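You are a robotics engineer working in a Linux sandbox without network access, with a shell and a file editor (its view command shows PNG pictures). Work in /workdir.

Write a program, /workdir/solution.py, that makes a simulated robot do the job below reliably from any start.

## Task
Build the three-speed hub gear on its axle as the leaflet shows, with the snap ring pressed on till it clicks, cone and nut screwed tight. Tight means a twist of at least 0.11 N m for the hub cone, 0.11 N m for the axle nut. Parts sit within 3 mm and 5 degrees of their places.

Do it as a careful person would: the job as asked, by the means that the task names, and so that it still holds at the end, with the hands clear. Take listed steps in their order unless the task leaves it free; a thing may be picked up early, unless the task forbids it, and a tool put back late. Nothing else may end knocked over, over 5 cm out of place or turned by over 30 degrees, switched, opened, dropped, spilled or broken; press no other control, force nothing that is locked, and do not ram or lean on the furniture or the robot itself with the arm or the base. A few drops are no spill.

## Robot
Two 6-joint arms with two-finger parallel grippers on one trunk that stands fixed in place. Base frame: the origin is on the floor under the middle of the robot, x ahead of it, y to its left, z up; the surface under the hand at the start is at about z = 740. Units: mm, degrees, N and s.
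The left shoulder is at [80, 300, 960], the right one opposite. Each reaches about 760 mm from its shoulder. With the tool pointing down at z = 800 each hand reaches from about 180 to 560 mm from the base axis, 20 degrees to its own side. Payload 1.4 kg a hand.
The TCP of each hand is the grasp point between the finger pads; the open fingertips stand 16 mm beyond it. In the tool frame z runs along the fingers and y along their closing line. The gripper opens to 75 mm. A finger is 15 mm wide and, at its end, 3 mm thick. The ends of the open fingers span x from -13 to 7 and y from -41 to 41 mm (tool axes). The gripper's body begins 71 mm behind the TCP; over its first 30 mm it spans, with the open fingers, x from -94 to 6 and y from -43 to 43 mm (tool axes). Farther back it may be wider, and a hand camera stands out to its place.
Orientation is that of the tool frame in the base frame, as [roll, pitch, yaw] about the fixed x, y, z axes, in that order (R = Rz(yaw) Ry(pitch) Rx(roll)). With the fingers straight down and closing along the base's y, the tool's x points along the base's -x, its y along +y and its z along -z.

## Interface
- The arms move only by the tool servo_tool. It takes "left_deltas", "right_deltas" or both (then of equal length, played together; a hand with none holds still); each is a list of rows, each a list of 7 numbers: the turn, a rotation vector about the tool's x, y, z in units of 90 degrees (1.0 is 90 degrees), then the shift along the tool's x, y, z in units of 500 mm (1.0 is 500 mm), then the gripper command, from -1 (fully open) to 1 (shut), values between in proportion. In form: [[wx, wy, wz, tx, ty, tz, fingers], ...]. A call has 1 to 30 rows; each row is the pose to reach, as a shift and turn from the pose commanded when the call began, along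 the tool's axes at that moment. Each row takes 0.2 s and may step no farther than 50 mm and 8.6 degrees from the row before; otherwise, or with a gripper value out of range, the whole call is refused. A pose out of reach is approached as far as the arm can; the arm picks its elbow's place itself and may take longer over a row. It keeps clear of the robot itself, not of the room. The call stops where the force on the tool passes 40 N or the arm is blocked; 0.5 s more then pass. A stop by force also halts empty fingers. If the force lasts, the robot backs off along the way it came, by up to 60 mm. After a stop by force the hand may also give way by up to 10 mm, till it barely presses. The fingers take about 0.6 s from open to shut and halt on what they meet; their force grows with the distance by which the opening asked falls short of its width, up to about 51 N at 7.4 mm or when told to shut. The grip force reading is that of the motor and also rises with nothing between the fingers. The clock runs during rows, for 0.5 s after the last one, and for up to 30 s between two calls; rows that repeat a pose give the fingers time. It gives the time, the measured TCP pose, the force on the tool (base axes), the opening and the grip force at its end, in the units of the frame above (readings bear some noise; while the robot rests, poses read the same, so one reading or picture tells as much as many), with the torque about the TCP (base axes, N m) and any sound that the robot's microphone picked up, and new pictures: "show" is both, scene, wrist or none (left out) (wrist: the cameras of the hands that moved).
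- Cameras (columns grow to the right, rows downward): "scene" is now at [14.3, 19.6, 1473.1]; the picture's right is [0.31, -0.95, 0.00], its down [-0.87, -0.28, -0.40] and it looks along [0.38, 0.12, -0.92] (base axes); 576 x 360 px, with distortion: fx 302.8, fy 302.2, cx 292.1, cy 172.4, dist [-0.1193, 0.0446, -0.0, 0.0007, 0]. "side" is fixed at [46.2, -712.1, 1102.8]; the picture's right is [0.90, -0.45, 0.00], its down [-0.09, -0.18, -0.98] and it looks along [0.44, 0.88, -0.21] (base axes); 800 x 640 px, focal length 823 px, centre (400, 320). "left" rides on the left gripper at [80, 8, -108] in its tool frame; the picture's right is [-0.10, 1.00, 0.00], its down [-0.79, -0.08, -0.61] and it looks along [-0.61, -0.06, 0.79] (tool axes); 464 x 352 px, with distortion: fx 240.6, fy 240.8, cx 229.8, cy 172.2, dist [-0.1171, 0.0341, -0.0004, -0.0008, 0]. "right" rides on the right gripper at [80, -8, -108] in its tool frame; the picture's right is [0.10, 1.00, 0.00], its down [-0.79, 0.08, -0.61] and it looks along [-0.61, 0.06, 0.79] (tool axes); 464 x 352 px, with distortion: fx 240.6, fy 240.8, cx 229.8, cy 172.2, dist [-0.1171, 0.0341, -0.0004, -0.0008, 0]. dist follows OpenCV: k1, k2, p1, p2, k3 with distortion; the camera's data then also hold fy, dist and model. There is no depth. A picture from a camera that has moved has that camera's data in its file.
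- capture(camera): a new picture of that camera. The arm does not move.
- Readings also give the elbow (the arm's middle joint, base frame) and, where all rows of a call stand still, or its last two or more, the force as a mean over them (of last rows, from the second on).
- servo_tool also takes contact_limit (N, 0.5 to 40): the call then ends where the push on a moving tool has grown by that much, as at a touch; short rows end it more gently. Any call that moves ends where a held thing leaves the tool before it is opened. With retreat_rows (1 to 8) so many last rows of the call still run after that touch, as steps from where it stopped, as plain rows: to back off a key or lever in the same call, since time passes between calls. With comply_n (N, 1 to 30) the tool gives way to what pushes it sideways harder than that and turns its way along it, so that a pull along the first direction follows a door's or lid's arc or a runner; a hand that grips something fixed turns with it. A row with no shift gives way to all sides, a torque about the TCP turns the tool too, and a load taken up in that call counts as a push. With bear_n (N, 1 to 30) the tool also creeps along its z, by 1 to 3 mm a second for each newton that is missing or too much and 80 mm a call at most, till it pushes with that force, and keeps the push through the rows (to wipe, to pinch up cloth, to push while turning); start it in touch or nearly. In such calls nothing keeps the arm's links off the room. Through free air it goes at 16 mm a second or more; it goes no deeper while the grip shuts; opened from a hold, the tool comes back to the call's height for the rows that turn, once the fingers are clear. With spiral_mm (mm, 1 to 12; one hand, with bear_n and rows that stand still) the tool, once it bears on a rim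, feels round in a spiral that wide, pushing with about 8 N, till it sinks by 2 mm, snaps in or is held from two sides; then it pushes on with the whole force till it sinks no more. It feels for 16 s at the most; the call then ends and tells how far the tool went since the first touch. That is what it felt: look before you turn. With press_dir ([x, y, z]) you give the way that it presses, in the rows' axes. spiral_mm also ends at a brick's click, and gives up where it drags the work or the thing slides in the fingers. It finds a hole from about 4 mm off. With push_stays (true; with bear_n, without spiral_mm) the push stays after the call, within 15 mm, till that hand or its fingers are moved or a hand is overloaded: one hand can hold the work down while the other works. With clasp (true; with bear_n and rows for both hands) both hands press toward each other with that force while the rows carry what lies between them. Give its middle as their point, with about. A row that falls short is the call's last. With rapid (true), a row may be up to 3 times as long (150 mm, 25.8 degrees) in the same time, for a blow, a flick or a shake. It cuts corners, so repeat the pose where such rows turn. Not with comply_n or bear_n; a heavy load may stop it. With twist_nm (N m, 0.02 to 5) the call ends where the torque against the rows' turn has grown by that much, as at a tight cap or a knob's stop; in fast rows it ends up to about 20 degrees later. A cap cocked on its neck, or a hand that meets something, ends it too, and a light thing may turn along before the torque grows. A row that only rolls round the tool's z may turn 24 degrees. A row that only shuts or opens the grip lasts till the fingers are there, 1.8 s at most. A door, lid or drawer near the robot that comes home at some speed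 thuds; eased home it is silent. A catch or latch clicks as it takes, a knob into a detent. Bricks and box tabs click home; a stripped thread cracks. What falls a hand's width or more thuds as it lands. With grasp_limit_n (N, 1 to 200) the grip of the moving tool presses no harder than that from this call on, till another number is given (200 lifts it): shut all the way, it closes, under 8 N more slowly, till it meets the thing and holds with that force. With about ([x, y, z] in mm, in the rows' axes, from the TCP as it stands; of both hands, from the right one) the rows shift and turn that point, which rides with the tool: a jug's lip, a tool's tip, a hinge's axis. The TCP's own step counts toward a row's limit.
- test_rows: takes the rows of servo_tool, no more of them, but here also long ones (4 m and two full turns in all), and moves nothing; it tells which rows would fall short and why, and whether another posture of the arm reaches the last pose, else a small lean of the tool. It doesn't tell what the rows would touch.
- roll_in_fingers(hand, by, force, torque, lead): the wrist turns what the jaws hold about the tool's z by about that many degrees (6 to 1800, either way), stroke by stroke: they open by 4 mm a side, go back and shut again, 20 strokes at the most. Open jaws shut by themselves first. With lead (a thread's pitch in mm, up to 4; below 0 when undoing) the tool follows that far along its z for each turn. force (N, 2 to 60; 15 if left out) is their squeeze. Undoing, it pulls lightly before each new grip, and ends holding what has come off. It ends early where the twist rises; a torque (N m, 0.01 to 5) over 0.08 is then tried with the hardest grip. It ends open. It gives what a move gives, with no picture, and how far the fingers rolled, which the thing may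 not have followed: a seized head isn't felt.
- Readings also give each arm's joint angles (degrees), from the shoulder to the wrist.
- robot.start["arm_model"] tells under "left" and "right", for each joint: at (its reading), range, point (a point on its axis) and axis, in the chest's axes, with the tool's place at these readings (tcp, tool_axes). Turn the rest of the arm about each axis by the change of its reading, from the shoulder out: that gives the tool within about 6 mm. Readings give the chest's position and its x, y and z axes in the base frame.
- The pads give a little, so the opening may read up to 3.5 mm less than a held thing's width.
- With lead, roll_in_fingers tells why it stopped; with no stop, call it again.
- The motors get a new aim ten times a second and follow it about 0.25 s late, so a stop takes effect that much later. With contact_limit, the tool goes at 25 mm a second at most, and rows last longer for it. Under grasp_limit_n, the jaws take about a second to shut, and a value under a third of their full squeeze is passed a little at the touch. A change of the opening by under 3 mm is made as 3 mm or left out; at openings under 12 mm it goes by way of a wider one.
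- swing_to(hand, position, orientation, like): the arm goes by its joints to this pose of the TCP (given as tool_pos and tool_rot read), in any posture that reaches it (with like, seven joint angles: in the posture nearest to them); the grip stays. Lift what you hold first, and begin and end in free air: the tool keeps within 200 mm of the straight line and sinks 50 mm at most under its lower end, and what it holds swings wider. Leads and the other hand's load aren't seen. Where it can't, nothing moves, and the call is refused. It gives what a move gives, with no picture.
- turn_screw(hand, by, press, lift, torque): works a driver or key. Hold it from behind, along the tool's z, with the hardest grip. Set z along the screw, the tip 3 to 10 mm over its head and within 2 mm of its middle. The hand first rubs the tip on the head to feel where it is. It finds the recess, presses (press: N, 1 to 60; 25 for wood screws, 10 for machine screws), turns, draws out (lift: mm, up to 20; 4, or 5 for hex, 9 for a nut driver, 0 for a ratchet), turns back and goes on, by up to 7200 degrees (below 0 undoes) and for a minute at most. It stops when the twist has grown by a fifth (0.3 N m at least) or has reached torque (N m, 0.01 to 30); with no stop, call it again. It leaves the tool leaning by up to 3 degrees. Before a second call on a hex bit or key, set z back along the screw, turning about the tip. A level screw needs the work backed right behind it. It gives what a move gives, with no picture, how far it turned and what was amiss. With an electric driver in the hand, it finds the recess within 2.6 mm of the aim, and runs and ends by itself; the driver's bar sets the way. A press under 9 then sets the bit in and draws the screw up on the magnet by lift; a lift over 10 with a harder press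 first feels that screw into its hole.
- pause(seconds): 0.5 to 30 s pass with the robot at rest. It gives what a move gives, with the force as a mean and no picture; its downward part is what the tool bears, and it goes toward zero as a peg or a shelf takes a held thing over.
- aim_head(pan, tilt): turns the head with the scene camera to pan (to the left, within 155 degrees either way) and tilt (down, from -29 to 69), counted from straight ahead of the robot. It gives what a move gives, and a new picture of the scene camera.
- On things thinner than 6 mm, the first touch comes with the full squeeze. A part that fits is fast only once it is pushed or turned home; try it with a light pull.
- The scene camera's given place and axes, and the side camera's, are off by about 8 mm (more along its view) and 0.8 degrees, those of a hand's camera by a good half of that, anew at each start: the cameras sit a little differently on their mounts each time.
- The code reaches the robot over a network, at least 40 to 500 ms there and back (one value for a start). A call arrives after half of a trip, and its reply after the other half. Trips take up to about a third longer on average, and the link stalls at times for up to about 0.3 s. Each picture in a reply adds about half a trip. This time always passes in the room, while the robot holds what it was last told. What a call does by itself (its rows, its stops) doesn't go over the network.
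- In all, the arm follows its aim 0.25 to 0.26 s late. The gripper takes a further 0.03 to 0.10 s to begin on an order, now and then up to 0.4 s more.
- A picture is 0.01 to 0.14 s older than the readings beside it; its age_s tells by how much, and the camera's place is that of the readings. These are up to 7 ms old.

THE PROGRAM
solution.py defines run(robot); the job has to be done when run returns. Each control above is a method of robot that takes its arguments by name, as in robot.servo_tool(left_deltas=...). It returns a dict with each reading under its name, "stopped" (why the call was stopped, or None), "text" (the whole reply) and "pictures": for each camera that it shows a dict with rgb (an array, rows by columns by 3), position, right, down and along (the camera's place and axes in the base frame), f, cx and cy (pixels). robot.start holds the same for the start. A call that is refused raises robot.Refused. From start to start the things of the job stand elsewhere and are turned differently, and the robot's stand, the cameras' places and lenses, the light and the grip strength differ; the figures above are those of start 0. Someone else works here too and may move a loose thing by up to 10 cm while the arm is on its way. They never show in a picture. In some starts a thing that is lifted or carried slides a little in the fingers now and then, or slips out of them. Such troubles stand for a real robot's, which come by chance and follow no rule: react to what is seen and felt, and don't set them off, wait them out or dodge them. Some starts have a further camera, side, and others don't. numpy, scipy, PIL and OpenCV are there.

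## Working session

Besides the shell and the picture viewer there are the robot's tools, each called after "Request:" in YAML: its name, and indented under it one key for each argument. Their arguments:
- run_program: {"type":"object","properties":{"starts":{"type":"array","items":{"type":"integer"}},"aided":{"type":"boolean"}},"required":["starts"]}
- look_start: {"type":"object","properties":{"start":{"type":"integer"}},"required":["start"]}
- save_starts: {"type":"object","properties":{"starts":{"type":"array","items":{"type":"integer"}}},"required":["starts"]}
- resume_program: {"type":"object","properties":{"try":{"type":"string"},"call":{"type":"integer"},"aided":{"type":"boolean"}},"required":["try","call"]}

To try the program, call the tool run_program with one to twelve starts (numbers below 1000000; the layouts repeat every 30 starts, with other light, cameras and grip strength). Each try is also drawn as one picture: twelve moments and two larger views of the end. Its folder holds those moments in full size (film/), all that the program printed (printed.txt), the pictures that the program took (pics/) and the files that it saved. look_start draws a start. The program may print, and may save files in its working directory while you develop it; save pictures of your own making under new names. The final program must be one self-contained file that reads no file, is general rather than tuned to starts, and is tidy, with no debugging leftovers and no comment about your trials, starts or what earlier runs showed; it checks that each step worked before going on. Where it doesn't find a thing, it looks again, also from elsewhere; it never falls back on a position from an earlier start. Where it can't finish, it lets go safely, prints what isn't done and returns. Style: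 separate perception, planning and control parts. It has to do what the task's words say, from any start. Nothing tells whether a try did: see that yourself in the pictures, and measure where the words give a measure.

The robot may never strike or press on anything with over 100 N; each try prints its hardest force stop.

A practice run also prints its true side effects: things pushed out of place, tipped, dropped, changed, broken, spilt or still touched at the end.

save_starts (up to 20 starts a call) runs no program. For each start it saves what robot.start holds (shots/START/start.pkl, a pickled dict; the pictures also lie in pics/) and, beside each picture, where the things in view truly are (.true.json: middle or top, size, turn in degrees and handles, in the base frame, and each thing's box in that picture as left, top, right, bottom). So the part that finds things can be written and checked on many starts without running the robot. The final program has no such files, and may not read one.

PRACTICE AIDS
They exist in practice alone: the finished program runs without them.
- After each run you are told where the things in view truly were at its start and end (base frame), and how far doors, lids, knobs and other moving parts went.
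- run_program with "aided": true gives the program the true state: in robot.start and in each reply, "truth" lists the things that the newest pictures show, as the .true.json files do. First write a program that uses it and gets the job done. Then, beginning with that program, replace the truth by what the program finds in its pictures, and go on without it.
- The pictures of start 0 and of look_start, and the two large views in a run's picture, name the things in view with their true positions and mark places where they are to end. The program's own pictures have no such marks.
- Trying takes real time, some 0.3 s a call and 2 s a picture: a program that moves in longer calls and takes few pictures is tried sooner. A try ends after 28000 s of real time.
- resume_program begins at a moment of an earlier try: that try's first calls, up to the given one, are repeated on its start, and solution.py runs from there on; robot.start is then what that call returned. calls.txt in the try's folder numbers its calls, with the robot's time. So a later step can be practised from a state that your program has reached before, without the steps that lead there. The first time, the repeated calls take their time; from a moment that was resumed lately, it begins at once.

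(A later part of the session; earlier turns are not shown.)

```bash
cd /workdir && cat src/34_parts* src/36_leaflet*
```

```text
def tube(radius, height, bore, spacing=1.0):
    return Shape(spacing).cylinder(radius, 0, height).circle(bore, height)


PIN_HOLES = ngon(16.05, 3)
PAWL_SLOTS = ngon(17.7, 2, 90)


def cage_shape():
    shape = Shape().cylinder(28, 0, 5).cylinder(23.6, 5, 18).circle(9.1, 18)
    for hole in PIN_HOLES:
        shape.circle(2.7, 18, hole)
    return shape


def plate_shape():
    shape = tube(22, 5, 5.35, 1.5)
    for hole in PIN_HOLES:
        shape.circle(2.8, 5, hole)
    return shape


def gear_ring_shape():
    shape = Shape().cylinder(28, 0, 33.8).cylinder(24, 33.8, 40).circle(10.9, 40)
    for slot in PAWL_SLOTS:
        shape.outline(rectangle(13.2, 6.1, slot), 40)
    return shape


def sprocket_shape():
    tooth = np.array([(22.9, -3.6), (29.2, -1.6), (29.2, 1.6), (22.9, 3.6)])
    teeth = np.concatenate([tooth @ rot(UP * (7 + k * 360 / 13))[:2, :2].T for k in range(13)])
    return Shape(1.2).cylinder(22.5, 0, 5, rims=(False, False), flanks=False).outline(teeth, 5).circle(18, 5)


def driver_shape():
    return Shape().cylinder(14.3, 0, 10).cylinder(21.5, 10, 14).cylinder(17.6, 14, 28).circle(12.7, 28)


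Marks = collections.namedtuple("Marks", "radius width phase")
Marks.__doc__ = "Holes or slots in a part's top: their distance from its axis, and their width and bearing in degrees."
BRASS, DARK, SILVER, BLUE = "brass", "dark", "silver", "blue"


class Kind:
    """A kind of part: its shape, the turn after which it looks the same (0 if round), and its colour."""

    def __init__(self, name, shape, period, colour, marks=None):
        self.name, self.shape, self.period, self.colour, self.marks = name, shape, period, colour, marks
        corners = np.concatenate(shape.hulls)
        self.height, self.radius = corners[:, 2].max(), np.hypot(*corners[:, :2].T).max()
        self.shows_at = self.height * (0.85 if colour == SILVER else 0.5)


AXLE = Kind("axle", FIXTURE, 180, SILVER)
CAGE = Kind("planet cage", cage_shape(), 120, BRASS, Marks(16.05, 18, 0))
PIN = Kind("pinion pin", Shape(1).cylinder(2.5, 0.5, 27.3, rims=(True, False)).circle(1.8, 28).circle(1.8, 0), 0, SILVER)
PINION = Kind("planet pinion", tube(8, 10, 2.7), 0, DARK)
PLATE = Kind("cage plate", plate_shape(), 120, BRASS, Marks(16.05, 18, 0))
CLUTCH = Kind("sliding clutch", tube(8, 19, 5.05).prism(rectangle(24, 6), 0, 4).prism(rectangle(6, 24), 0, 4), 90, DARK)
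GEAR_RING = Kind("gear ring", gear_ring_shape(), 180, SILVER, Marks(17.7, 42, 90))
SPRING = Kind("clutch spring", Shape(1).cylinder(6.7, 0.7, 17.3), 0, BLUE)
PAWL = Kind("pawl", Shape(1).prism(rectangle(12, 5), 0, 14), 180, DARK)
BALL_RING = Kind("ball ring", tube(29, 20, 16, 1.5), 0, DARK)
DRIVER = Kind("sprocket driver", driver_shape(), 0, SILVER)
SPROCKET = Kind("sprocket", sprocket_shape(), 360 / 13, DARK)
SNAP_RING = Kind("snap ring", tube(21.8, 4, 18, 1.5), 0, BLUE)
RACE = Kind("ball race", tube(11.8, 3.5, 5.6), 0, BRASS)
CONE = Kind("hub cone", tube(11.25, 12.4, 4.5), 0, DARK)
NUT = Kind("axle nut", Shape(1).prism(ngon(9.6, 6), 0, 8.8).circle(4.8, 8.8), 60, SILVER)

LOOSE = {CAGE: 1, PINION: 3, CLUTCH: 1, GEAR_RING: 1, SPRING: 1, PAWL: 2, BALL_RING: 1, DRIVER: 1, CONE: 1, NUT: 1}
LYING = {PAWL: 2.5, SPRING: 7.0}
ON_TRAY = [(PIN, upright((-62, 95, 10))), (PIN, upright((-62, 55, 10))), (PIN, upright((-62, 15, 10))),
           (PLATE, upright((-5, 80.2, 20), 40)), (SPROCKET, upright((15.2, -5.2, 20), 10)),
           (SNAP_RING, upright((45.2, -88.5, 20))), (RACE, upright((-17.3, -85.8, 20)))]
TRAY = Shape(2.5).prism(rectangle(164, 240.4), 0, 10).prism(rectangle(28, 230.6, (-62, 0)), 10, 16)
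TRAY_FITTINGS = Shape().cylinder(6, 10, 22, (55, 80)).solid(box((-66, -58), (-88, -24), (15, 16)))


def loaded_tray():
    """The tray with the parts that it holds at first."""
    shape = Shape(2.5).join(TRAY, np.eye(4))
    for kind, pose in ON_TRAY:
        shape.join(kind.shape, pose)
    return shape


# ---------------------------------------------------------------------------
# The leaflet
# ---------------------------------------------------------------------------

AXLE_TOP = 146.7
Step = collections.namedtuple("Step", "kind carrier height entries offsets period", defaults=([(0, 0)], 0))
Step.__doc__ = """A part, the part that locates it, its foot's height once seated, the heights at which it enters a fit,
its places on the locating part, and the turns by which it fits there (0 if any)."""
LEAFLET = [Step(CAGE, AXLE, 41.4, (AXLE_TOP, 69.6)),
           Step(PIN, CAGE, 49.6, (59.4,), PIN_HOLES),
           Step(PINION, PIN, 59.4, (77.6,)),
           Step(PLATE, CAGE, 69.4, (AXLE_TOP, 77.6), period=120),
           Step(CLUTCH, AXLE, 74.4, (AXLE_TOP,)),
           Step(GEAR_RING, CAGE, 47.4, (77.6, 69.4)),
           Step(SPRING, AXLE, 93.4, (AXLE_TOP,)),
           Step(PAWL, GEAR_RING, 80.4, (86.4,), PAWL_SLOTS, 180),
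           Step(BALL_RING, GEAR_RING, 80.4, (94.4,)),
           Step(DRIVER, BALL_RING, 90.4, (111.4, 100.4)),
           Step(SPROCKET, DRIVER, 104.4, (118.4,), period=120),
           Step(SNAP_RING, DRIVER, 109.4, (118.4,)),
           Step(RACE, AXLE, 112.4, (AXLE_TOP,)),
           Step(CONE, AXLE, 116, (AXLE_TOP,)),
           Step(NUT, AXLE, 129, (AXLE_TOP,))]


class Site(collections.namedtuple("Site", "step carrier offset")):
    """One place of a step."""

    def seat(self, yaw=0.0, height=None):
        """The part's pose there, turned as near to yaw as it fits, or the same at another height."""
        if self.step.period:
            yaw += wrap(yaw_of(self.carrier.pose) - yaw, self.step.period)
        top = apply(self.carrier.pose, (*self.offset, self.carrier.kind.height))
        return upright((*top[:2], TABLE + (self.step.height if height is None else height)), yaw)

    @property
    def eccentric(self):
        return self.step.kind in (PIN, PINION, PAWL)

    @property
    def movable(self):
        """The parts that locate the place and may have shifted on the axle, outermost first."""
        return [part for part in (self.carrier, *self.carrier.carriers) if part.kind is not AXLE][::-1]
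```

```bash
cd /workdir && cat src/40_vision* src/42_colour* src/45_calibration*
```

```text
# ---------------------------------------------------------------------------
# Perception: fitting models to pictures
# ---------------------------------------------------------------------------

class View:
    """A picture with its lens, the camera's pose and the robot's own parts that stand in it."""

    def __init__(self, picture, pose, blockers=()):
        self.picture, self.rgb = picture, picture["rgb"]
        self.focal = np.array([picture["f"], picture.get("fy", picture["f"])])
        self.centre = np.array([picture["cx"], picture["cy"]])
        self.distortion = np.array(picture.get("dist", [0] * 5), float)
        self.pose = pose
        self.blockers = list(blockers)
        self.slack = 1.0
        self.novelty = self.attention = None

    def image(self):
        """The picture with its noise smoothed and its shadows lifted."""
        return cv2.GaussianBlur(255 * (self.rgb.astype(np.float32) / 255) ** 0.8, (0, 0), 0.6)

    def slopes(self):
        return [cv2.Sobel(self.image, -1, dx, 1 - dx) / 8 * (1 if self.attention is None else self.attention[..., None]) for dx in (1, 0)]

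    def contrast(self):
        return contrast_to_bench(self.rgb)

    def clear(self):
        """The pixels that no part of the robot covers."""
        return ~silhouette(self, self.blockers, 3)

    def attend(self, earlier, bodies):
        """Heeds only the bodies and what has come into the picture since an earlier one from the same place."""
        kernel, now, before = np.ones((3, 3)), np.log(self.image + 25), np.log(earlier.image + 25)
        change = np.maximum(now - cv2.dilate(before, kernel), cv2.erode(before, kernel) - now).max(2)
        self.novelty = np.where(earlier.clear, cv2.morphologyEx(np.clip(change / 0.1 - 0.6, 0, 1), cv2.MORPH_CLOSE, kernel), 0.5)
        heeded = np.maximum(cv2.dilate(np.maximum(self.novelty, ~earlier.clear), np.ones((5, 5))), silhouette(self, bodies, 5))
        self.attention = cv2.blur(np.float32(np.maximum(heeded, 0.15)), (3, 3))

    def pixels(self, points):
        """Pixels of points given in the camera's frame."""
        depth = np.maximum(points[:, 2], 1)
        x, y = np.clip(points[:, 0] / depth, -3, 3), np.clip(points[:, 1] / depth, -3, 3)
        r2 = x * x + y * y
        k1, k2, p1, p2, k3 = self.distortion
        gain = 1 + r2 * (k1 + r2 * (k2 + r2 * k3))
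        return np.c_[x * gain + 2 * p1 * x * y + p2 * (r2 + 2 * x * x),
                     y * gain + p1 * (r2 + 2 * y * y) + 2 * p2 * x * y] * self.focal + self.centre

    def project(self, points):
        return self.pixels(apply(inv(self.pose), np.reshape(points, (-1, 3))))

    def on_level(self, pixels, z):
        """Where the rays through the pixels meet the level z."""
        lens = np.array([[self.focal[0], 0, self.centre[0]], [0, self.focal[1], self.centre[1]], [0, 0, 1]])
        flat = cv2.undistortPoints(np.reshape(pixels, (-1, 1, 2)).astype(float), lens, self.distortion)[:, 0]
        rays = np.c_[flat, np.ones(len(flat))] @ self.pose[:3, :3].T
        return self.pose[:3, 3] + rays * ((z - self.pose[2, 3]) / np.minimum(rays[:, 2:], -1e-3))

    def inside(self, pixels, border=3):
        return ((pixels > border) & (pixels < np.array(self.rgb.shape[1::-1]) - 1 - border)).all(-1)

    def sees(self, points, others, owner=None):
        """Which of the points neither the other bodies nor the hands hide."""
        free = np.ones(len(points), bool)
        for shape, pose in (*others, *(blocker for blocker in self.blockers if blocker[0] is not owner)):
            into = inv(pose)
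            free[free] = ~shape.hides(apply(into, points[free]), apply(into, self.pose[:3, 3]), 0.4)
        return free

    def edges(self, shape, pose, others=()):
        """The shape's visible edge samples: points, pixels, image normals and weights."""
        to_camera = inv(self.pose) @ pose
        eye = inv(to_camera)[:3, 3]
        points, tangents = shape.edges(eye)
        seen = apply(to_camera, points)
        pixels = self.pixels(seen)
        keep = self.inside(pixels) & (seen[:, 2] > 20) & ~shape.hides(points, eye, -0.2)
        keep[keep] = self.sees(apply(pose, points[keep]), others, shape)
        points, pixels = points[keep], pixels[keep]
        along = self.pixels(apply(to_camera, points + 0.5 * tangents[keep])) - pixels
        length = np.linalg.norm(along, axis=1) + 1e-9
        normals = np.c_[-along[:, 1], along[:, 0]] / length[:, None]
        return points, pixels, normals, np.minimum(1, length * shape.spacing)

    def seek(self, pixels, normals, reach):
        """Offset along each normal to the likeliest edge in the picture, and how distinct it is (0 to 1)."""
        steps = np.arange(-reach - 1.5, reach + 1.51, 0.5)
        lines = pixels[:, None] + steps[None, :, None] * normals[:, None]
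        across = np.c_[normals[:, 1], -normals[:, 0]][:, None]
        profile = sum(sample(self.image, lines + side * across) for side in (-0.8, 0, 0.8)) / 3
        slope = cv2.blur(np.linalg.norm(profile[:, 2:] - profile[:, :-2], axis=2), (3, 1))
        if self.attention is not None:
            slope *= sample(self.attention, lines[:, 1:-1])
        left, middle, right, steps = slope[:, :-2], slope[:, 1:-1], slope[:, 2:], steps[2:-2]
        merit = np.sqrt(middle) * ((middle >= left) & (middle > right)) * np.exp(-(steps / reach) ** 2)
        best = np.arange(len(pixels)), merit.argmax(1)
        bend = np.minimum(left[best] - 2 * middle[best] + right[best], -1e-6)
        offsets = steps[best[1]] + np.clip(0.25 * (left[best] - right[best]) / bend, -0.5, 0.5)
        return offsets, np.clip((middle[best] - 3) / 8, 0, 1) * (merit[best] > 0)

    def gradients(self, pose, points, normals):
        """How far edge samples move along their normals when the shape shifts and turns in its own frame."""
        to_camera = inv(self.pose) @ pose
        seen = apply(to_camera, points)
        pixels = self.pixels(seen)
        shift = np.array([((self.pixels(seen + 0.05 * axis) - pixels) * normals).sum(1) / 0.05
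                          for axis in to_camera[:3, :3].T]).T
        return np.c_[shift, np.radians(np.cross(points, shift))]


def sample(image, pixels):
    pixels = pixels.astype(np.float32)
    return cv2.remap(image, pixels[..., 0], pixels[..., 1], cv2.INTER_LINEAR, borderMode=cv2.BORDER_REPLICATE)


Fit = collections.namedtuple("Fit", "pose score samples information")
EDGE_NOISE = 0.8


def spread(shift, turn, pose=None, about=(0, 0, 0)):
    """Covariance of a pose in its own frame, from deviations along and about the base frame's axes."""
    R = np.eye(3) if pose is None else pose[:3, :3].T
    mix = np.zeros((6, 6))
    mix[:3, :3] = mix[3:, 3:] = R
    mix[:3, 3:] = np.radians(np.cross(about, R.T).T)
    return mix @ np.diag(np.r_[np.ones(3) * shift, np.ones(3) * turn] ** 2) @ mix.T


def solve_edges(rows, prior, state, reach):
    """The step that best closes the offsets of edge samples, its information, and how well each sample then agrees."""
    offsets, weights, distinct, J = rows[:, 0], rows[:, 1], rows[:, 2], rows[:, 3:]
    step = np.zeros(J.shape[1])
    for scale in reach / np.array([1, 1.7, 2.4, 3]):
        w = weights * distinct / (1 + ((J @ step - offsets) / scale) ** 2) ** 2 / EDGE_NOISE ** 2
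        information = J.T @ (J * w[:, None])
        step = np.linalg.solve(information + prior, J.T @ (w * offsets) - prior @ state)
    return step, information, distinct * np.exp(-((J @ step - offsets) / 0.9) ** 2)


def fit(shape, pose, covariance, views, others=(), reaches=(4, 3, 2, 2)):
    """Moves a shape from a first guess till its edges lie on those in the pictures."""
    x = np.zeros(6 + 2 * len(views))
    prior = block_diag(np.linalg.inv(covariance), *[np.eye(2) / view.slack ** 2 for view in views])
    for reach in reaches:
        at, rows = pose @ twist(x), []
        for view, shift in zip(views, np.arange(len(x))[6:].reshape(-1, 2)):
            points, pixels, normals, weights = view.edges(shape, at, others)
            if len(points):
                offsets, distinct = view.seek(pixels + x[shift], normals, reach)
                J = np.zeros((len(points), len(x)))
                J[:, :6], J[:, shift] = view.gradients(at, points, normals), normals
                rows.append(np.c_[offsets, weights, distinct, J])
        if sum(map(len, rows)) < 6:
            return Fit(pose, 0.0, 0.0, np.zeros((6, 6)))
        rows = np.concatenate(rows)
        step, information, agree = solve_edges(rows, prior, x, reach)
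        x += step
    return Fit(pose @ twist(x), float(agree @ rows[:, 1] / rows[:, 1].sum()), float(rows[:, 1].sum()), information[:6, :6])


class Freedom:
    """An unknown small motion, with its covariance in a given frame."""

    def __init__(self, pose, covariance):
        self.pose, self.covariance, self.x = pose, covariance, np.zeros(6)

    @property
    def motion(self):
        return self.pose @ twist(self.x) @ inv(self.pose)

    def effect(self, pose):
        """How a pose that rides along moves, in its own frame, with this motion."""
        T = inv(pose) @ self.pose
        R = T[:3, :3]
        return np.block([[R, np.radians(np.cross(T[:3, 3], R.T).T)], [np.zeros((3, 3)), R]])


class Rider:
    """A shape whose pose depends on unknown motions."""

    def __init__(self, shape, pose, *freedoms, screens=True):
        self.shape, self.start, self.freedoms, self.screens = shape, pose, freedoms, screens
        self.score = self.samples = 0.0

    @property
    def pose(self):
        return functools.reduce(np.matmul, [freedom.motion for freedom in self.freedoms] + [self.start])


def adjust(views, errors, riders, reaches=(5, 4, 3, 2, 2)):
    """Fits the errors of the hands (by body) and the riders' freedoms together to the hands' views."""
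    freedoms = list(dict.fromkeys([*errors.values(), *(one for rider in riders for one in rider.freedoms)]))
    prior = block_diag(*[np.linalg.inv(freedom.covariance) for freedom in freedoms])
    for reach in reaches:
        rows, owners = [], []
        for view, (i, rider) in itertools.product([view.update(errors) for view in views], enumerate(riders)):
            others = [(other.shape, other.pose) for other in riders if other is not rider and other.screens]
            points, pixels, normals, weights = view.edges(rider.shape, rider.pose, others)
            if len(points):
                offsets, distinct = view.seek(pixels, normals, reach)
                effects = [((one in rider.freedoms) - (one is errors[view.own.body])) * one.effect(rider.pose) for one in freedoms]
                rows.append(np.c_[offsets, weights, distinct, view.gradients(rider.pose, points, normals) @ np.hstack(effects)])
                owners += [i] * len(points)
        if not rows:
            return
        rows = np.concatenate(rows)
        step, _, agree = solve_edges(rows, prior, np.concatenate([freedom.x for freedom in freedoms]), reach)
        for freedom, change in zip(freedoms, step.reshape(-1, 6)):
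            freedom.x = freedom.x + change
    for i, rider in enumerate(riders):
        weights = rows[:, 1] * np.equal(owners, i)
        rider.samples, rider.score = weights.sum(), agree @ weights / (weights.sum() + 1e-6)
    for view in views:
        view.update(errors)


def merits(view, shape, pose, shifts, others=()):
    """How well the shape's edges lie on the picture's, for each shift in pixels."""
    _, pixels, normals, weights = view.edges(shape, pose, others)
    if len(pixels) < 6:
        return np.zeros(len(shifts))
    few = slice(None, None, 1 + len(pixels) // 200)
    pixels, normals, weights = pixels[few], normals[few], weights[few]
    right, down = (sample(slope, pixels + shifts[:, None]) for slope in view.slopes)
    across = np.linalg.norm(right * normals[:, :1] + down * normals[:, 1:], axis=2)
    along = np.linalg.norm(right * normals[:, 1:] - down * normals[:, :1], axis=2)
    return ((across - along) / (across + along + 6)) @ weights / weights.sum()


def match(view, shape, pose, span, others=(), step=1.5):
    """The shift in the picture, of span pixels at most, that best lays the shape's edges on the picture's."""
    steps = np.arange(-math.ceil(span / step), math.ceil(span / step) + 1) * step
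    shifts = np.stack(np.meshgrid(steps, steps), -1).reshape(-1, 2)
    merit = merits(view, shape, pose, shifts, others)
    return shifts[merit.argmax()] * merit.any(), float(merit.max())


def by_marks(kind, pose, views, others=(), span=180):
    """The pose turned about its axis, by span at most, so that the holes in its top lie on the dark marks seen there."""
    radius, width, phase = kind.marks
    rings = [np.c_[ngon(radius + offset, 360, phase), np.full(360, kind.height + 0.5)] for offset in (-1, 0, 1)]
    points, inner = apply(pose, np.concatenate(rings)) - 0.5 * UP, np.abs(wrap(np.arange(360))) < width / 2
    around = ~inner & (np.abs(wrap(np.arange(360))) < width / 2 + 12)
    contrast, weight = np.zeros(360), np.zeros(360)
    for view in views:
        pixels = view.project(points)
        seen = (view.inside(pixels) & view.sees(points + 0.5 * UP, others)).reshape(3, 360).all(0)
        light = np.log(sample(view.image, pixels[None])[0].sum(1) + 30).reshape(3, 360).mean(0)
        (inside, share), (outside, rest) = ([circular(values, window) for values in (light * seen, seen)] for window in (inner, around))
        trust = (share > 0.8) * (rest > 0.45) / norm(pose[:3, 3] - view.pose[:3, 3])
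        contrast += trust * (outside / (rest + 1e-6) - inside / (share + 1e-6))
        weight += trust
    period = round(kind.period)
    merit = contrast.reshape(-1, period).sum(0) / (weight.reshape(-1, period).sum(0) + 1e-3)
    turns = wrap(np.arange(period), period)
    best = np.argmax(np.where(np.abs(turns) <= span, merit, -9))
    near = np.abs(wrap(turns - turns[best], period)) < 8
    top = np.maximum(merit - 0.7 * merit[best], 0) * near
    if merit[best] <= 0:
        return pose, 0.0
    return pose @ upright((0, 0, 0), turns[best] + wrap(turns - turns[best], period) @ top / top.sum()), float(merit[best])


def circular(values, window):
    """The mean of values round a circle under a window, for each turn of the window."""
    return np.fft.irfft(np.fft.rfft(values) * np.fft.rfft(window / window.sum()))


def slid(view, pose, shift):
    """The pose moved along its level so that it appears shifted by so many pixels."""
    return frame(view.on_level(view.project(pose[:3, 3]) + shift, pose[2, 3])[0], pose[:3, :3])


def tints(rgb):
    """Log ratios of red and of blue to green, and the log of green."""
    logs = np.log(cv2.GaussianBlur(rgb.astype(np.float32), (0, 0), 0.8) + 8)
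    return np.dstack([logs[..., 0] - logs[..., 1], logs[..., 2] - logs[..., 1], logs[..., 1]])


def contrast_to_bench(rgb):
    """The tints of a picture less those of the green bench round about."""
    tint = tints(rgb)
    green = (tint[..., :2].max(2) < -0.02) & (tint[..., :2].sum(2) < -0.17) & (tint[..., 2] > 4.3)
    if green.sum() < 500:
        return tint - np.float32([-0.2, -0.17, 4.95])
    usual = np.median(tint[green], axis=0)
    plain = (np.abs(tint - usual) < (0.09, 0.09, 0.6)).all(2).astype(np.float32)[..., None]
    small = cv2.resize(np.dstack([tint * plain, plain]), None, fx=0.125, fy=0.125, interpolation=cv2.INTER_AREA)
    small = cv2.GaussianBlur(small, (0, 0), 2.5) + np.r_[usual, 1].astype(np.float32) * 0.002
    return tint - cv2.resize(small[..., :3] / small[..., 3:], rgb.shape[1::-1])


def stands_out(contrast):
    """How surely (0 to 1) each pixel shows something other than the bench."""
    hue = np.hypot(contrast[..., 0], contrast[..., 1])
    return np.clip(np.maximum(hue / 0.26, np.abs(contrast[..., 2] + 0.1) / 0.8), 0, 1)


def silhouette(view, things, grow=0):
    """Mask of the pixels that the shapes cover."""
    mask = np.zeros(view.rgb.shape[:2], np.uint8)
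    for shape, pose in things:
        for corners in shape.hulls:
            seen = apply(inv(view.pose) @ pose, corners)
            seen = seen[(seen[:, 2] > 5) & (np.abs(seen[:, :2]).max(1) < 2.5 * seen[:, 2])]
            if len(seen) > 2:
                cv2.fillConvexPoly(mask, cv2.convexHull((view.pixels(seen) * 16).round().astype(np.int32)), 1, shift=4)
    return cv2.dilate(mask, np.ones((2 * grow + 1,) * 2, np.uint8)) > 0


def blobs(mask, least):
    """The pixels of each patch of a mask."""
    count, labels, stats, _ = cv2.connectedComponentsWithStats(mask.astype(np.uint8))
    for label in range(1, count):
        left, top, width, height, area = stats[label]
        if area >= least:
            yield np.argwhere(labels[top:top + height, left:left + width] == label)[:, ::-1] + (left, top)


# ---------------------------------------------------------------------------
# Perception: where the hands and their cameras truly are
# ---------------------------------------------------------------------------

BACKLASH = np.array([0.11, 0.05, 0.04, 0.06, 0.08, 0.07])
Posture = collections.namedtuple("Posture", "joints play")
Posture.__doc__ = "Joint readings, and where (-1 to 1) each motor stands within its backlash."
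Stance = collections.namedtuple("Stance", "body posture opening")
Sighting = collections.namedtuple("Sighting", "body posture landmark seen weight")


class HandView(View):
    """A picture by a hand's camera, with the stances of that hand and of the other."""

    def __init__(self, picture, own, other):
        super().__init__(picture, np.eye(4))
        self.own, self.other = own, other
        self.update()

    def update(self, errors=None):
        """Places the camera and the hands by the newest calibration, and by the errors found beyond it."""
        hands = self.own, self.other
        tools = [(errors[hand.body].motion if errors else np.eye(4)) @ hand.body.tool(hand.posture) for hand in hands]
        self.pose = tools[0] @ self.own.body.mount
        self.blockers = [(hand_shape(round(hand.opening), hand is self.other), tool) for hand, tool in zip(hands, tools)]
        return self


class Body:
    """One arm as it truly is: joint offsets, sag, backlash, and the camera's seat on the hand."""

    EXPECTED = np.array([[0] * 6, [0, 0.1, 0.1, 0.4, 0.4, 0.4], -BACKLASH, [0] * 6], float).ravel()
    DEVIATION = np.array([[1.5, 1.5, 2, 3, 3, 3], [0.01, 0.1, 0.1, 0.4, 0.4, 0.4], [0.04] * 6,
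                          [2, 2, 2, 0.5, 0.5, 0.5]]).ravel()

    def __init__(self, chain, mount):
        self.chain = chain
        self.mount = mount
        self.errors = self.EXPECTED.copy()

    def _terms(self, posture):
        return np.array([np.ones(6), self.chain.gravity(posture.joints), posture.play])

    def _bend(self, posture):
        return (self._terms(posture) * self.errors[:18].reshape(3, 6)).sum(0)

    def tool_at(self, joints):
        return self.tool(Posture(joints, np.zeros(6)))

    def tool(self, posture):
        return self.chain.tool(posture.joints + self._bend(posture)) @ twist(self.errors[18:])

    def camera(self, posture):
        return self.tool(posture) @ self.mount

    def joints(self, tool):
        """The joint readings at which the tool truly has this pose, with each joint amid its backlash."""
        true = self.chain.joints(tool @ inv(twist(self.errors[18:])))
        return true - self._bend(Posture(true - self.errors[:6], np.zeros(6)))

    def sensitivity(self, posture, pose):
        """How a pose that rides with the hand moves, in its own frame, with each error."""
        frames = self.chain.frames(posture.joints + self._bend(posture))
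        axes = np.r_[self.chain.axes(frames), frames[6, :3, :3].T]
        pivots = frames[[0, 1, 2, 3, 4, 5, 6, 6, 6], :3, 3]
        R = pose[:3, :3]
        turns = np.c_[np.radians(np.cross(axes, pose[:3, 3] - pivots)) @ R, axes @ R].T
        shifts = np.c_[axes[6:] @ R, np.zeros((3, 3))].T
        return np.hstack([turns[:, :6] * term for term in self._terms(posture)] + [shifts, turns[:, 6:]])

    def find_mount(self, pictures, opening):
        """Fits the camera's seat on the hand to the fingers in its pictures."""
        fingers = finger_outline(opening)
        views = [View(picture, self.mount) for picture in pictures]
        for view in views:
            view.slack = 0.05
        fits = []
        for depth in range(-18, 19, 6):
            guess = frame(self.mount[:3, 2] * depth)
            shift = np.median([match(view, fingers, guess, 33, step=2)[0] for view in views], axis=0)
            guess = shifted(guess, self.mount[:3, :2] @ shift * (norm(self.mount[:3, 3]) + depth) / views[0].focal[0])
            fits.append(fit(fingers, guess, spread(5, 0.5, about=self.mount[:3, 3]), views, reaches=(8, 6, 4, 3, 2, 2)))
        found = max(fits, key=lambda found: found.score)
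        self.mount = inv(found.pose) @ self.mount
        return found.score


class Calibration:
    """Adjusts the arms' errors and the places of landmarks on the table to all sightings."""

    UNMODELLED = np.diag([0.4] * 3 + [0.1] * 3) ** 2

    def __init__(self, bodies):
        self.bodies = bodies
        self.places = {}
        self.sightings = []

    def add(self, view, landmark, found):
        """Takes in a fit of a landmark to one view."""
        self.places.setdefault(landmark, upright((*found.pose[:2, 3], TABLE), yaw_of(found.pose)))
        noise = np.linalg.inv(found.information / 3 + 1e-4 * np.eye(6)) + self.UNMODELLED
        weight = np.linalg.cholesky(np.linalg.inv(noise)).T
        self.sightings.append(Sighting(*view.own[:2], landmark, inv(view.pose) @ found.pose, weight))

    def solve(self, rounds=3, settled=True):
        size, names = len(Body.EXPECTED), list(self.places)
        first = size * len(self.bodies)
        prior = np.r_[np.tile(Body.DEVIATION, len(self.bodies)), np.full(3 * len(names), 100.0)] ** -2
        for _ in range(rounds):
            state = np.concatenate([body.errors - Body.EXPECTED for body in self.bodies] + [np.zeros(3 * len(names))])
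            normal, pull = np.diag(prior), -prior * state
            for body, posture, landmark, seen, weight in self.sightings:
                pose, J = body.camera(posture) @ seen, np.zeros((6, len(prior)))
                J[:, size * self.bodies.index(body) + np.arange(size)] = body.sensitivity(posture, pose)
                J[[0, 1, 5], first + 3 * names.index(landmark) + np.arange(3)] = -1
                misfit, J = weight @ untwist(inv(self.places[landmark]) @ pose), weight @ J
                trust = 1 / (1 + (norm(misfit) / 5) ** 2) if settled else min(1, 3 / max(norm(misfit), 1e-6))
                normal += trust * J.T @ J
                pull -= trust * J.T @ misfit
            step = np.linalg.solve(normal, pull)
            for body, change in zip(self.bodies, step[:first].reshape(-1, size)):
                body.errors += change
            for name, (x, y, yaw) in zip(names, step[first:].reshape(-1, 3)):
                self.places[name] = self.places[name] @ upright((x, y, 0), yaw)
```

```bash
cd /workdir && cat src/47_finding* src/48_survey* src/49_gauging*
```

```text
# ---------------------------------------------------------------------------
# Perception: finding things on the bench
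# ---------------------------------------------------------------------------

def enclosing(points):
    """Middle, length, width and heading of the least rectangle round points on the bench."""
    middle, (length, width), yaw = cv2.minAreaRect(points[:, :2].astype(np.float32))
    return (np.r_[middle, TABLE], length, width, yaw) if length > width else (np.r_[middle, TABLE], width, length, yaw + 90)


def sight(view, shape, pose, doubt, others=()):
    """Fits a large shape to one view whose camera may be off by doubt millimetres at the shape."""
    distance = norm(pose[:3, 3] - view.pose[:3, 3])
    if doubt > 2:
        pose = slid(view, pose, match(view, shape, pose, doubt * view.focal[0] / distance, others)[0])
    view.slack = 0.01
    reaches = (6, 5, 4, 3, 2, 2) if doubt > 2 else (3, 2, 2)
    return fit(shape, pose, spread(doubt, doubt / 4), [view], others, reaches)


def is_steel_blue(contrast):
    return (contrast[..., 1] > 0.13) & (contrast[..., 1] > contrast[..., 0] + 0.03) & (contrast[..., 2] < -0.15)


def is_wood(contrast):
    return (contrast[..., 0] > 0.25) & (contrast[..., 1] < 0.05)


def find_fixture(views):
    """The view and the fit that show best the fixture on which most views agree."""
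    found = []
    for view in views:
        for pixels in blobs(is_steel_blue(view.contrast) & view.clear, 300):
            middle, length, width, yaw = enclosing(view.on_level(pixels[::5], TABLE + 7))
            if 70 < length < 145 and 45 < width < 115:
                guesses = [upright(middle, yaw + turn) for turn in range(0, 180, 10)]
                guess = max(guesses, key=lambda pose: match(view, FIXTURE, pose, 12, step=3)[1])
                found.append((view, sight(view, FIXTURE, guess, 12)))
    merits = np.array([max(0, one.score - 0.6) * one.samples for _, one in found])
    if not merits.any():
        raise Setback("the axle was not found")
    places = np.array([one.pose[:2, 3] for _, one in found])
    agreed = (np.linalg.norm(places[:, None] - places, axis=2) < 60) @ merits
    return found[np.argmax(merits * (agreed > 0.6 * agreed.max()))]


class Grid:
    """Cells that cover the bench within the arms' reach."""

    STEP = 4.0
    CELLS = np.stack(np.meshgrid(np.arange(60, 860, STEP), np.arange(-760, 760, STEP), indexing="ij"), -1)

    @classmethod
    def votes(cls, views, masks, z):
        """For each cell at the level z, how many views have it in their mask, and how many see it at all."""
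        coarse = cv2.resize(cls.CELLS, None, fx=0.2, fy=0.2, interpolation=cv2.INTER_AREA)
        points = np.c_[coarse.reshape(-1, 2), np.full(coarse.size // 2, z)]
        counts = np.zeros((*cls.CELLS.shape[:2], 2))
        for view, mask in zip(views, masks):
            seen = apply(inv(view.pose), points)
            pixels = np.where(seen[:, 2:] > 0.45 * np.linalg.norm(seen, axis=1)[:, None], view.pixels(seen), -1e4)
            pixels = cv2.resize(pixels.reshape(coarse.shape), cls.CELLS.shape[1::-1])
            both = np.dstack([mask & view.clear, view.clear]).astype(np.float32)
            counts += sample(both, pixels) * view.inside(pixels)[..., None]
        return counts[..., 0], counts[..., 1]

    @classmethod
    def points(cls, pixels):
        return cls.CELLS[pixels[:, 1], pixels[:, 0]]


def find_tray(views, shape):
    """The pose of the wooden tray that holds this job's flat parts."""
    wood, seen = Grid.votes(views, [is_wood(view.contrast) for view in views], TABLE + 10)
    best, pose = 0.0, None
    for cells in blobs(cv2.morphologyEx(np.uint8(wood > 0.5 * seen + 0.3), cv2.MORPH_OPEN, np.ones((5, 5))), 1200):
        middle, length, width, yaw = enclosing(Grid.points(cells))
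        if length < 330 and width < 260:
            near = sorted(views, key=lambda view: -len(view.edges(TRAY, upright(middle, yaw + 90))[0]))[:4]
            for guess in upright(middle, yaw + 90), upright(middle, yaw - 90):
                for one in (sight(view, shape, guess, 15) for view in near):
                    if one.score * one.samples > best and one.score > 0.3:
                        best, pose = one.score * one.samples, upright((*one.pose[:2, 3], TABLE), yaw_of(one.pose))
    if pose is None:
        raise Setback("the tray was not found")
    return pose


def calibrate_on(calibration, views, landmark, shape, doubts, least):
    """Adds the sightings of a landmark to the calibration, view by view."""
    left = list(views)
    for doubt in doubts:
        for view in list(left):
            place = calibration.places[landmark]
            if len(view.update().edges(shape, place)[0]) > 120:
                found = sight(view, shape, place, doubt)
                if found.score > least and found.samples > 100:
                    calibration.add(view, landmark, found)
                    calibration.solve(2, settled=doubt < 10)
                    left.remove(view)
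    for view in views:
        view.update()


def calibrate(bodies, views):
    """Finds the fixture and the tray, and with them the arms' errors."""
    calibration, tray = Calibration(bodies), loaded_tray()
    first, found = find_fixture(views)
    calibration.add(first, FIXTURE, found)
    calibration.solve(settled=False)
    calibrate_on(calibration, [view for view in views if view is not first], FIXTURE, FIXTURE, (40, 25), 0.62)
    calibration.places[TRAY] = find_tray([view.update() for view in views], tray)
    calibrate_on(calibration, views, TRAY, tray, (12,), 0.45)
    for landmark, shape, least in (FIXTURE, FIXTURE, 0.6), (TRAY, tray, 0.45):
        calibration.sightings = [one for one in calibration.sightings if one.landmark is not landmark]
        calibrate_on(calibration, views, landmark, shape, (5,), least)
    return calibration


class Part:
    def __init__(self, kind, pose):
        self.kind, self.pose = kind, pose
        self.carrier = None

    @property
    def middle(self):
        return apply(self.pose, UP * self.kind.height / 2)

    @property
    def body(self):
        return self.kind.shape, self.pose

    @property
    def carriers(self):
        return [] if self.carrier is None else [self.carrier, *self.carrier.carriers]

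    @property
    def lying(self):
        return tilt_of(self.pose) > 45


def resting_poses(kind, foot):
    """The ways in which a part may rest on a spot."""
    poses = [upright(foot, yaw) for yaw in np.arange(0, kind.period or 1, 22.5 if kind.radius < 15 else 20)]
    if kind in LYING:
        lying = frame(UP * LYING[kind], rot((90, 0, 0))) @ frame(-UP * kind.height / 2)
        poses += [upright(foot, yaw) @ lying for yaw in np.arange(0, 180, 22.5)]
    return poses


def colour_match(colour, contrast):
    """How well (0 to 1) the mean tints of a patch suit a colour."""
    red, blue, light = contrast
    margins = {BRASS: [-0.22 - blue], BLUE: [blue - red - 0.2],
               DARK: [-0.3 - light, 0.24 - blue + red, blue + 0.2], SILVER: [light + 0.45, 0.24 - blue + red, blue + 0.15]}
    return float(np.clip(0.65 + 4 * min(margins[colour]), 0.1, 1))


class Backdrop:
    """A view in which the bench, the bare tray and the fixture's plate count as background."""

    def __init__(self, view, fixture, tray, known):
        self.view = view
        self.foreign = np.clip(2.2 * stands_out(view.contrast) - 0.8, 0, 1)
        self.free = view.clear & ~silhouette(view, [*known, (FIXTURE_FITTINGS, fixture), (TRAY_FITTINGS, tray)], 3)
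        for base, scale in ((TRAY, tray), (0.25, 0.5, 9)), ((FIXTURE_PLATE, fixture), (0.3, 0.3, 1.2)):
            cover = silhouette(view, [base], 1) & self.free
            if cover.sum() > 100:
                usual = np.median(view.contrast[cover], axis=0)
                unlike = np.clip(2 * np.linalg.norm((view.contrast - usual) / scale, axis=2) - 1, 0, 1)
                self.foreign = np.where(cover, np.minimum(unlike, self.foreign), self.foreign)
                self.free &= ~cover | (cv2.erode(np.uint8(cover), np.ones((5, 5))) > 0) | (view.contrast[..., 2] < -0.8)

    def shows(self, point):
        pixel = self.view.project(point)[0]
        return (self.view.inside(pixel, 8) and sample(np.uint8(self.free) * 255, pixel + ngon(4, 6)[None]).mean() > 110
                and not PEDESTAL.hides(point[None], self.view.pose[:3, 3], 5)[0])

    def likeness(self, kind, pose):
        """How well (0 to 1) a part explains the patch that it covers."""
        left, top = np.maximum(self.view.project(pose[:3, 3])[0].astype(int) - 110, 0)
        window = np.s_[top:top + 220, left:left + 220]
        inside = np.float32(silhouette(self.view, [(kind.shape, pose)])[window])
        near = (cv2.dilate(inside, np.ones((7, 7))) > 0) & self.free[window]
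        if (inside * near).sum() < max(4, 0.5 * inside.sum()):
            return 0.0
        seen, expected = self.foreign[window][near], cv2.GaussianBlur(inside, (0, 0), 0.7)[near]
        missing = np.maximum(expected - seen, 0).sum() * (0.25 if kind.colour == SILVER else 1)
        shared = np.minimum(seen, expected)
        overlap = shared.sum() / (seen.sum() + missing + 1e-6)
        tint = shared ** 3 @ self.view.contrast[window][near] / ((shared ** 3).sum() + 1e-6)
        return overlap ** 2 * colour_match(kind.colour, tint)

    def patches(self):
        """The small foreign patches: their middle pixels, their widths as angles, and their tints."""
        for pixels in blobs((self.foreign > 0.6) & self.free, 7):
            ground = self.view.on_level(pixels, TABLE)
            ahead = ground.mean(0) - self.view.pose[:3, 3]
            depth, width = np.ptp(ground @ rot(UP * heading(ahead)), axis=0)[:2]
            if width < 90 and depth < 150 and norm(ahead) < 640:
                yield pixels.mean(0), width / norm(ahead), self.view.contrast[pixels[:, 1], pixels[:, 0]].mean(0)


def support(spot, fixture, tray):
    """The height of what a part on the spot would stand on."""
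    for shape, pose, height in (TRAY, tray, 16), (TRAY, tray, 10), (FIXTURE_PLATE, fixture, 7.25):
        point = np.r_[apply(inv(pose), spot)[:2], height - 0.5]
        if shape.hides(point[None], point + 100 * UP + 1e-3, 0)[0]:
            return TABLE + height
    return TABLE


def spots(kind, patches, fixture, tray):
    """Where patches of a kind's size and colour lie on the bench."""
    seeds = []
    for view, (pixel, angle, tint) in patches:
        level = support(view.on_level(pixel, TABLE + 9 + kind.shows_at)[0], fixture, tray)
        spot = view.on_level(pixel, level + kind.shows_at)[0]
        distance = norm(spot - view.pose[:3, 3])
        if -5 - 0.3 * kind.radius < angle * distance / 2 - kind.radius < 6 and colour_match(kind.colour, tint) > 0.25:
            seeds.append([*spot[:2], level, 1 / distance])
    seeds = np.reshape(seeds, (-1, 4))
    while len(seeds):
        close = np.linalg.norm(seeds[:, None, :2] - seeds[:, :2], axis=2) < 9 + 0.4 * kind.radius
        members = close[np.argmax(close @ seeds[:, 3])]
        yield np.median(seeds[members, :3], axis=0)
        seeds = seeds[~members]


def identify(kind, spot, backdrops):
    """How well a part of the kind, resting near the spot, suits the nearest views, and that part."""
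    backdrops = sorted(backdrops, key=lambda one: norm(one.view.pose[:3, 3] - spot))
    near = list(itertools.islice((one for one in backdrops if one.shows(spot + kind.shows_at * UP)), 4))
    if not near:
        return 0.0, None
    poses = resting_poses(kind, spot)
    spans = [(6 + 0.2 * kind.radius) * one.view.focal[0] / norm(one.view.pose[:3, 3] - spot) for one in near]
    shifts = [[match(one.view, kind.shape, pose, span, step=1) for one, span in zip(near, spans)] for pose in poses]
    best = np.argmax([sum(merit for _, merit in one) for one in shifts])
    scores, places = [], []
    for one, (shift, _) in zip(near, shifts[best]):
        one.view.slack, start = 0.01, slid(one.view, poses[best], shift)
        found = fit(kind.shape, start, spread((2, 2, 0.1), (0.1, 0.1, 8), start), [one.view], reaches=(2, 2))
        scores.append(one.likeness(kind, found.pose) * found.score)
        places.append(found.pose[:3, 3])
    pose = frame(np.average(places, 0, np.square(scores) + 1e-9), poses[best][:3, :3])
    return sum(sorted(scores)[-3:]) / (min(3, len(scores)) + 0.3), Part(kind, pose)


def within_reach(point):
    return min(norm(point[:2] - (60, side)) for side in (300, -300)) < 720 and abs(point[1]) < 680


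def find_parts(views, wanted, fixture, tray, known):
    """The likeliest parts of the wanted kinds, each with its score."""
    backdrops = [Backdrop(view, fixture, tray, known) for view in views]
    patches = [(one.view, patch) for one in backdrops for patch in one.patches()]
    guesses = [identify(kind, spot, backdrops) for kind in wanted
               for spot in spots(kind, patches, fixture, tray) if within_reach(spot)]
    chosen = []
    for score, part in sorted(guesses, key=lambda guess: -guess[0]):
        if (score > 0.08 and sum(other.kind is part.kind for _, other in chosen) < wanted[part.kind] and
                all(norm((part.middle - other.middle)[:2]) > 0.7 * (part.kind.radius + other.kind.radius) for _, other in chosen)):
            chosen.append((score, part))
    return chosen, guesses


def find_clutter(views, known):
    """Points on the outside of whatever else stands on the bench, and the cells that lie well within the bare bench."""
    foreign = [(stands_out(view.contrast) > 0.5) & ~silhouette(view, known, 5) for view in views]
    votes, seen = Grid.votes(views, foreign, TABLE)
    bench = cv2.morphologyEx(np.uint8(seen - votes > 0.7 * seen + 0.4), cv2.MORPH_OPEN, np.ones((7, 7)))
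    standing = cv2.fillConvexPoly(np.zeros_like(bench), cv2.convexHull(cv2.findNonZero(bench)), 1)
    standing = cv2.erode(standing, np.ones((7, 7)), borderValue=0) & np.uint8(votes > 0.9)
    points = []
    for z in np.arange(TABLE + 4, TABLE + 260, 10):
        votes, seen = Grid.votes(views, foreign, z) if z < TABLE + 160 else (votes, seen)
        above = cv2.morphologyEx(standing & np.uint8(seen - votes < 0.6 + 0.1 * seen), cv2.MORPH_OPEN, np.ones((2, 2)))
        outside = (standing > cv2.erode(above, np.ones((3, 3)))) & (z > TABLE + 4)
        points.append(np.c_[Grid.CELLS[outside], np.full(outside.sum(), z)])
        standing = above
    return np.concatenate(points), Grid.CELLS[::7, ::7][cv2.erode(bench, np.ones((21, 21)))[::7, ::7] > 0]


class Bench:
    """What is known of the things on the bench."""

    def __init__(self, calibration):
        self.calibration = calibration
        self.fixture, self.tray = calibration.places[FIXTURE], calibration.places[TRAY]
        self.on_tray = [Part(kind, self.tray @ pose) for kind, pose in ON_TRAY]
        self.loose, self.built = [], [Part(AXLE, self.fixture)]
        self.clutter, self.bare = np.zeros((0, 3)), np.zeros((0, 2))

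    @property
    def axle(self):
        return self.fixture[:3, 3]

    def bodies(self, without=()):
        return [(TRAY, self.tray)] + [part.body for part in self.on_tray + self.loose + self.built if part not in without]

    def riders(self, carrier):
        """The parts that turn with a part on the axle."""
        return [part for part in self.built if carrier in part.carriers]

    def move(self, part, pose):
        motion = pose @ inv(part.pose)
        for one in part, *self.riders(part):
            one.pose = motion @ one.pose

    def sites(self, step):
        """The places of a step that are still empty."""
        sites = [Site(step, carrier, offset) for carrier in self.built if carrier.kind is step.carrier for offset in step.offsets]
        return [site for site in sites if all(norm((part.pose - site.seat())[:2, 3]) > 8 for part in self.built if part.kind is step.kind)]

    def take_stock(self, views):
        """Finds the loose parts that are not yet built in, and the clutter."""
        wanted = collections.Counter(LOOSE) - collections.Counter(part.kind for part in self.built)
        known = [part.body for part in self.on_tray + self.built[1:]]
        self.loose = [part for _, part in find_parts(views, wanted, self.fixture, self.tray, known)[0]]
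        self.clutter, self.bare = find_clutter(views, self.bodies())


# ---------------------------------------------------------------------------
# Perception: gauging parts at the axle with both hands' cameras
# ---------------------------------------------------------------------------

def in_fingers(hold, kind):
    """Covariance of a held part's pose: it may slide and swing between the pads, but hardly across them."""
    narrow = kind.radius < 8
    return spread((0.7, 0.2 if narrow else 0.6, 0.7), (0.5, 2, 0.5) if narrow else 2, hold, apply(inv(hold), FINGERTIP[0]))


def joined(bodies, origin, spacing=1.5):
    """One shape, in the frame origin, of upright bodies."""
    return functools.reduce(lambda shape, body: shape.join(body[0], inv(origin) @ body[1]), bodies, Shape(spacing))


def likeliest(shape, poses, views, others, penalties=0.0):
    """The one of the poses at which the shape's edges best suit the views."""
    merit = [sum(match(view, shape, pose, 0, others)[1] for view in views) for pose in poses]
    return poses[np.argmax(np.subtract(merit, penalties))]


class Gauge:
    """What a view by the working hand and one by the watching hand show of the stack on the axle."""

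    def __init__(self, bench, views, focus, free=()):
        """The free parts of the stack are measured anew; the hands' errors are taken about the focus."""
        self.bench, self.views, self.hand = bench, views, views[0].own
        self.errors = {hand.body: Freedom(frame(focus), spread(1.5, 0.35)) for hand in (views[0].own, views[0].other)}
        self.fingers = Rider(*views[1].blockers[1], self.errors[self.hand.body], screens=False)
        self.riders = {}
        groups = collections.defaultdict(list)
        for part in bench.built:
            groups[next((one for one in (part, *part.carriers) if one in free), bench.built[0])].append(part.body)
        for part, bodies in groups.items():
            freedoms = self.riders[part.carrier].freedoms if part.carrier in free else ()
            if part in free:
                freedoms += (Freedom(part.pose, spread(0.25, (1.2, 1.2, 1)) if freedoms else spread(0.6, (0.7, 0.7, 4))),)
            self.riders[part] = Rider(joined(bodies, part.pose, 1.0 if part in free else 1.5), part.pose, *freedoms)

    @property
    def tool(self):
        return self.errors[self.hand.body].motion @ self.hand.body.tool(self.hand.posture)

    def others(self, *parts):
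        return [(rider.shape, rider.pose) for part, rider in self.riders.items() if part not in parts]

    def register(self, load=None, hold=None):
        """Finds the hands' errors from the stack and the working fingers alone."""
        cover = [] if load is None else [Rider(Shape().solid(np.concatenate(load.kind.shape.hulls)), self.tool @ hold)]
        adjust(self.views, self.errors, [*self.riders.values(), self.fingers, *cover], (6, 4, 3, 2))

    def find_held(self, kind, hold, doubt):
        """Seeks a part that may have slid by doubt, or swung, between the pads."""
        (own, watcher), at, others = self.views, self.tool @ hold, self.others()
        pinch, closing = apply(self.tool, FINGERTIP.mean(0)), self.tool[:3, 1]
        sight_line = unit(apply(at, UP * kind.height / 2) - own.pose[:3, 3])
        across, slides = np.cross(sight_line, closing), np.arange(-doubt, doubt + 0.1, 0.6)
        poses, penalties = [], []
        for swing in 0, -7, 7, -15, 15, -25, 25, -38, 38, -55, 55, -75, 75:
            pose = turned(at, closing * swing, pinch)
            shifts = own.project(pinch + np.outer(slides, across)) - own.project(pinch)
            slide = slides[np.argmax(merits(own, kind.shape, pose, shifts, others) - (slides / 16) ** 2)]
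            for depth in slides[::1 if abs(swing) < 20 else 3]:
                poses.append(shifted(pose, slide * across + depth * sight_line))
                penalties.append((slide ** 2 + depth ** 2) / 16 ** 2 + min(0.3, 0.11 * abs(swing) ** 0.3))
        gains = (watcher.novelty - 0.5) * ~silhouette(watcher, watcher.blockers[1:])
        gains *= (norm(pinch - watcher.pose[:3, 3]) / watcher.focal[0]) ** 2 / (kind.radius * kind.height + 30)
        covers = [gains[silhouette(watcher, [(kind.shape, pose)])].sum() for pose in poses]
        return inv(self.tool) @ likeliest(kind.shape, poses, self.views, others, np.subtract(penalties, covers))

    def add_held(self, part, hold):
        error = self.errors[self.hand.body]
        start = inv(error.motion) @ self.tool @ hold
        self.riders[part] = Rider(part.kind.shape, start, error, Freedom(start, in_fingers(hold, part.kind)))

    def find_turn(self, carrier):
        """Finds how far a free part has spun on the axle, by what it carries or else by its marks."""
        pose, riders = self.riders[carrier].pose, self.bench.riders(carrier)
        others = self.others(carrier, *riders)
        if len(riders) >= 2:
            turns = np.arange(-50, 51, 2.5)
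            found = likeliest(joined([part.body for part in riders], carrier.pose, 1.0), [pose @ upright((0, 0, 0), turn) for turn in turns],
                              self.views, [*others, (carrier.kind.shape, pose)], 0.001 * np.abs(turns))
        else:
            found = by_marks(carrier.kind, pose, self.views, others, 50)[0]
        freedom = self.riders[carrier].freedoms[0]
        for rider in self.riders.values():
            if freedom in rider.freedoms:
                rider.start = turned(rider.start, UP * wrap(yaw_of(found) - yaw_of(pose)), freedom.pose[:3, 3])

    def solve(self):
        adjust(self.views, self.errors, [*self.riders.values(), self.fingers], (3, 2, 2))

    def accept(self):
        for part, rider in self.riders.items():
            if rider.freedoms:
                bare = part.kind.marks and not self.bench.riders(part)
                self.bench.move(part, by_marks(part.kind, rider.pose, self.views, self.others(part), 8)[0] if bare else rider.pose)
```

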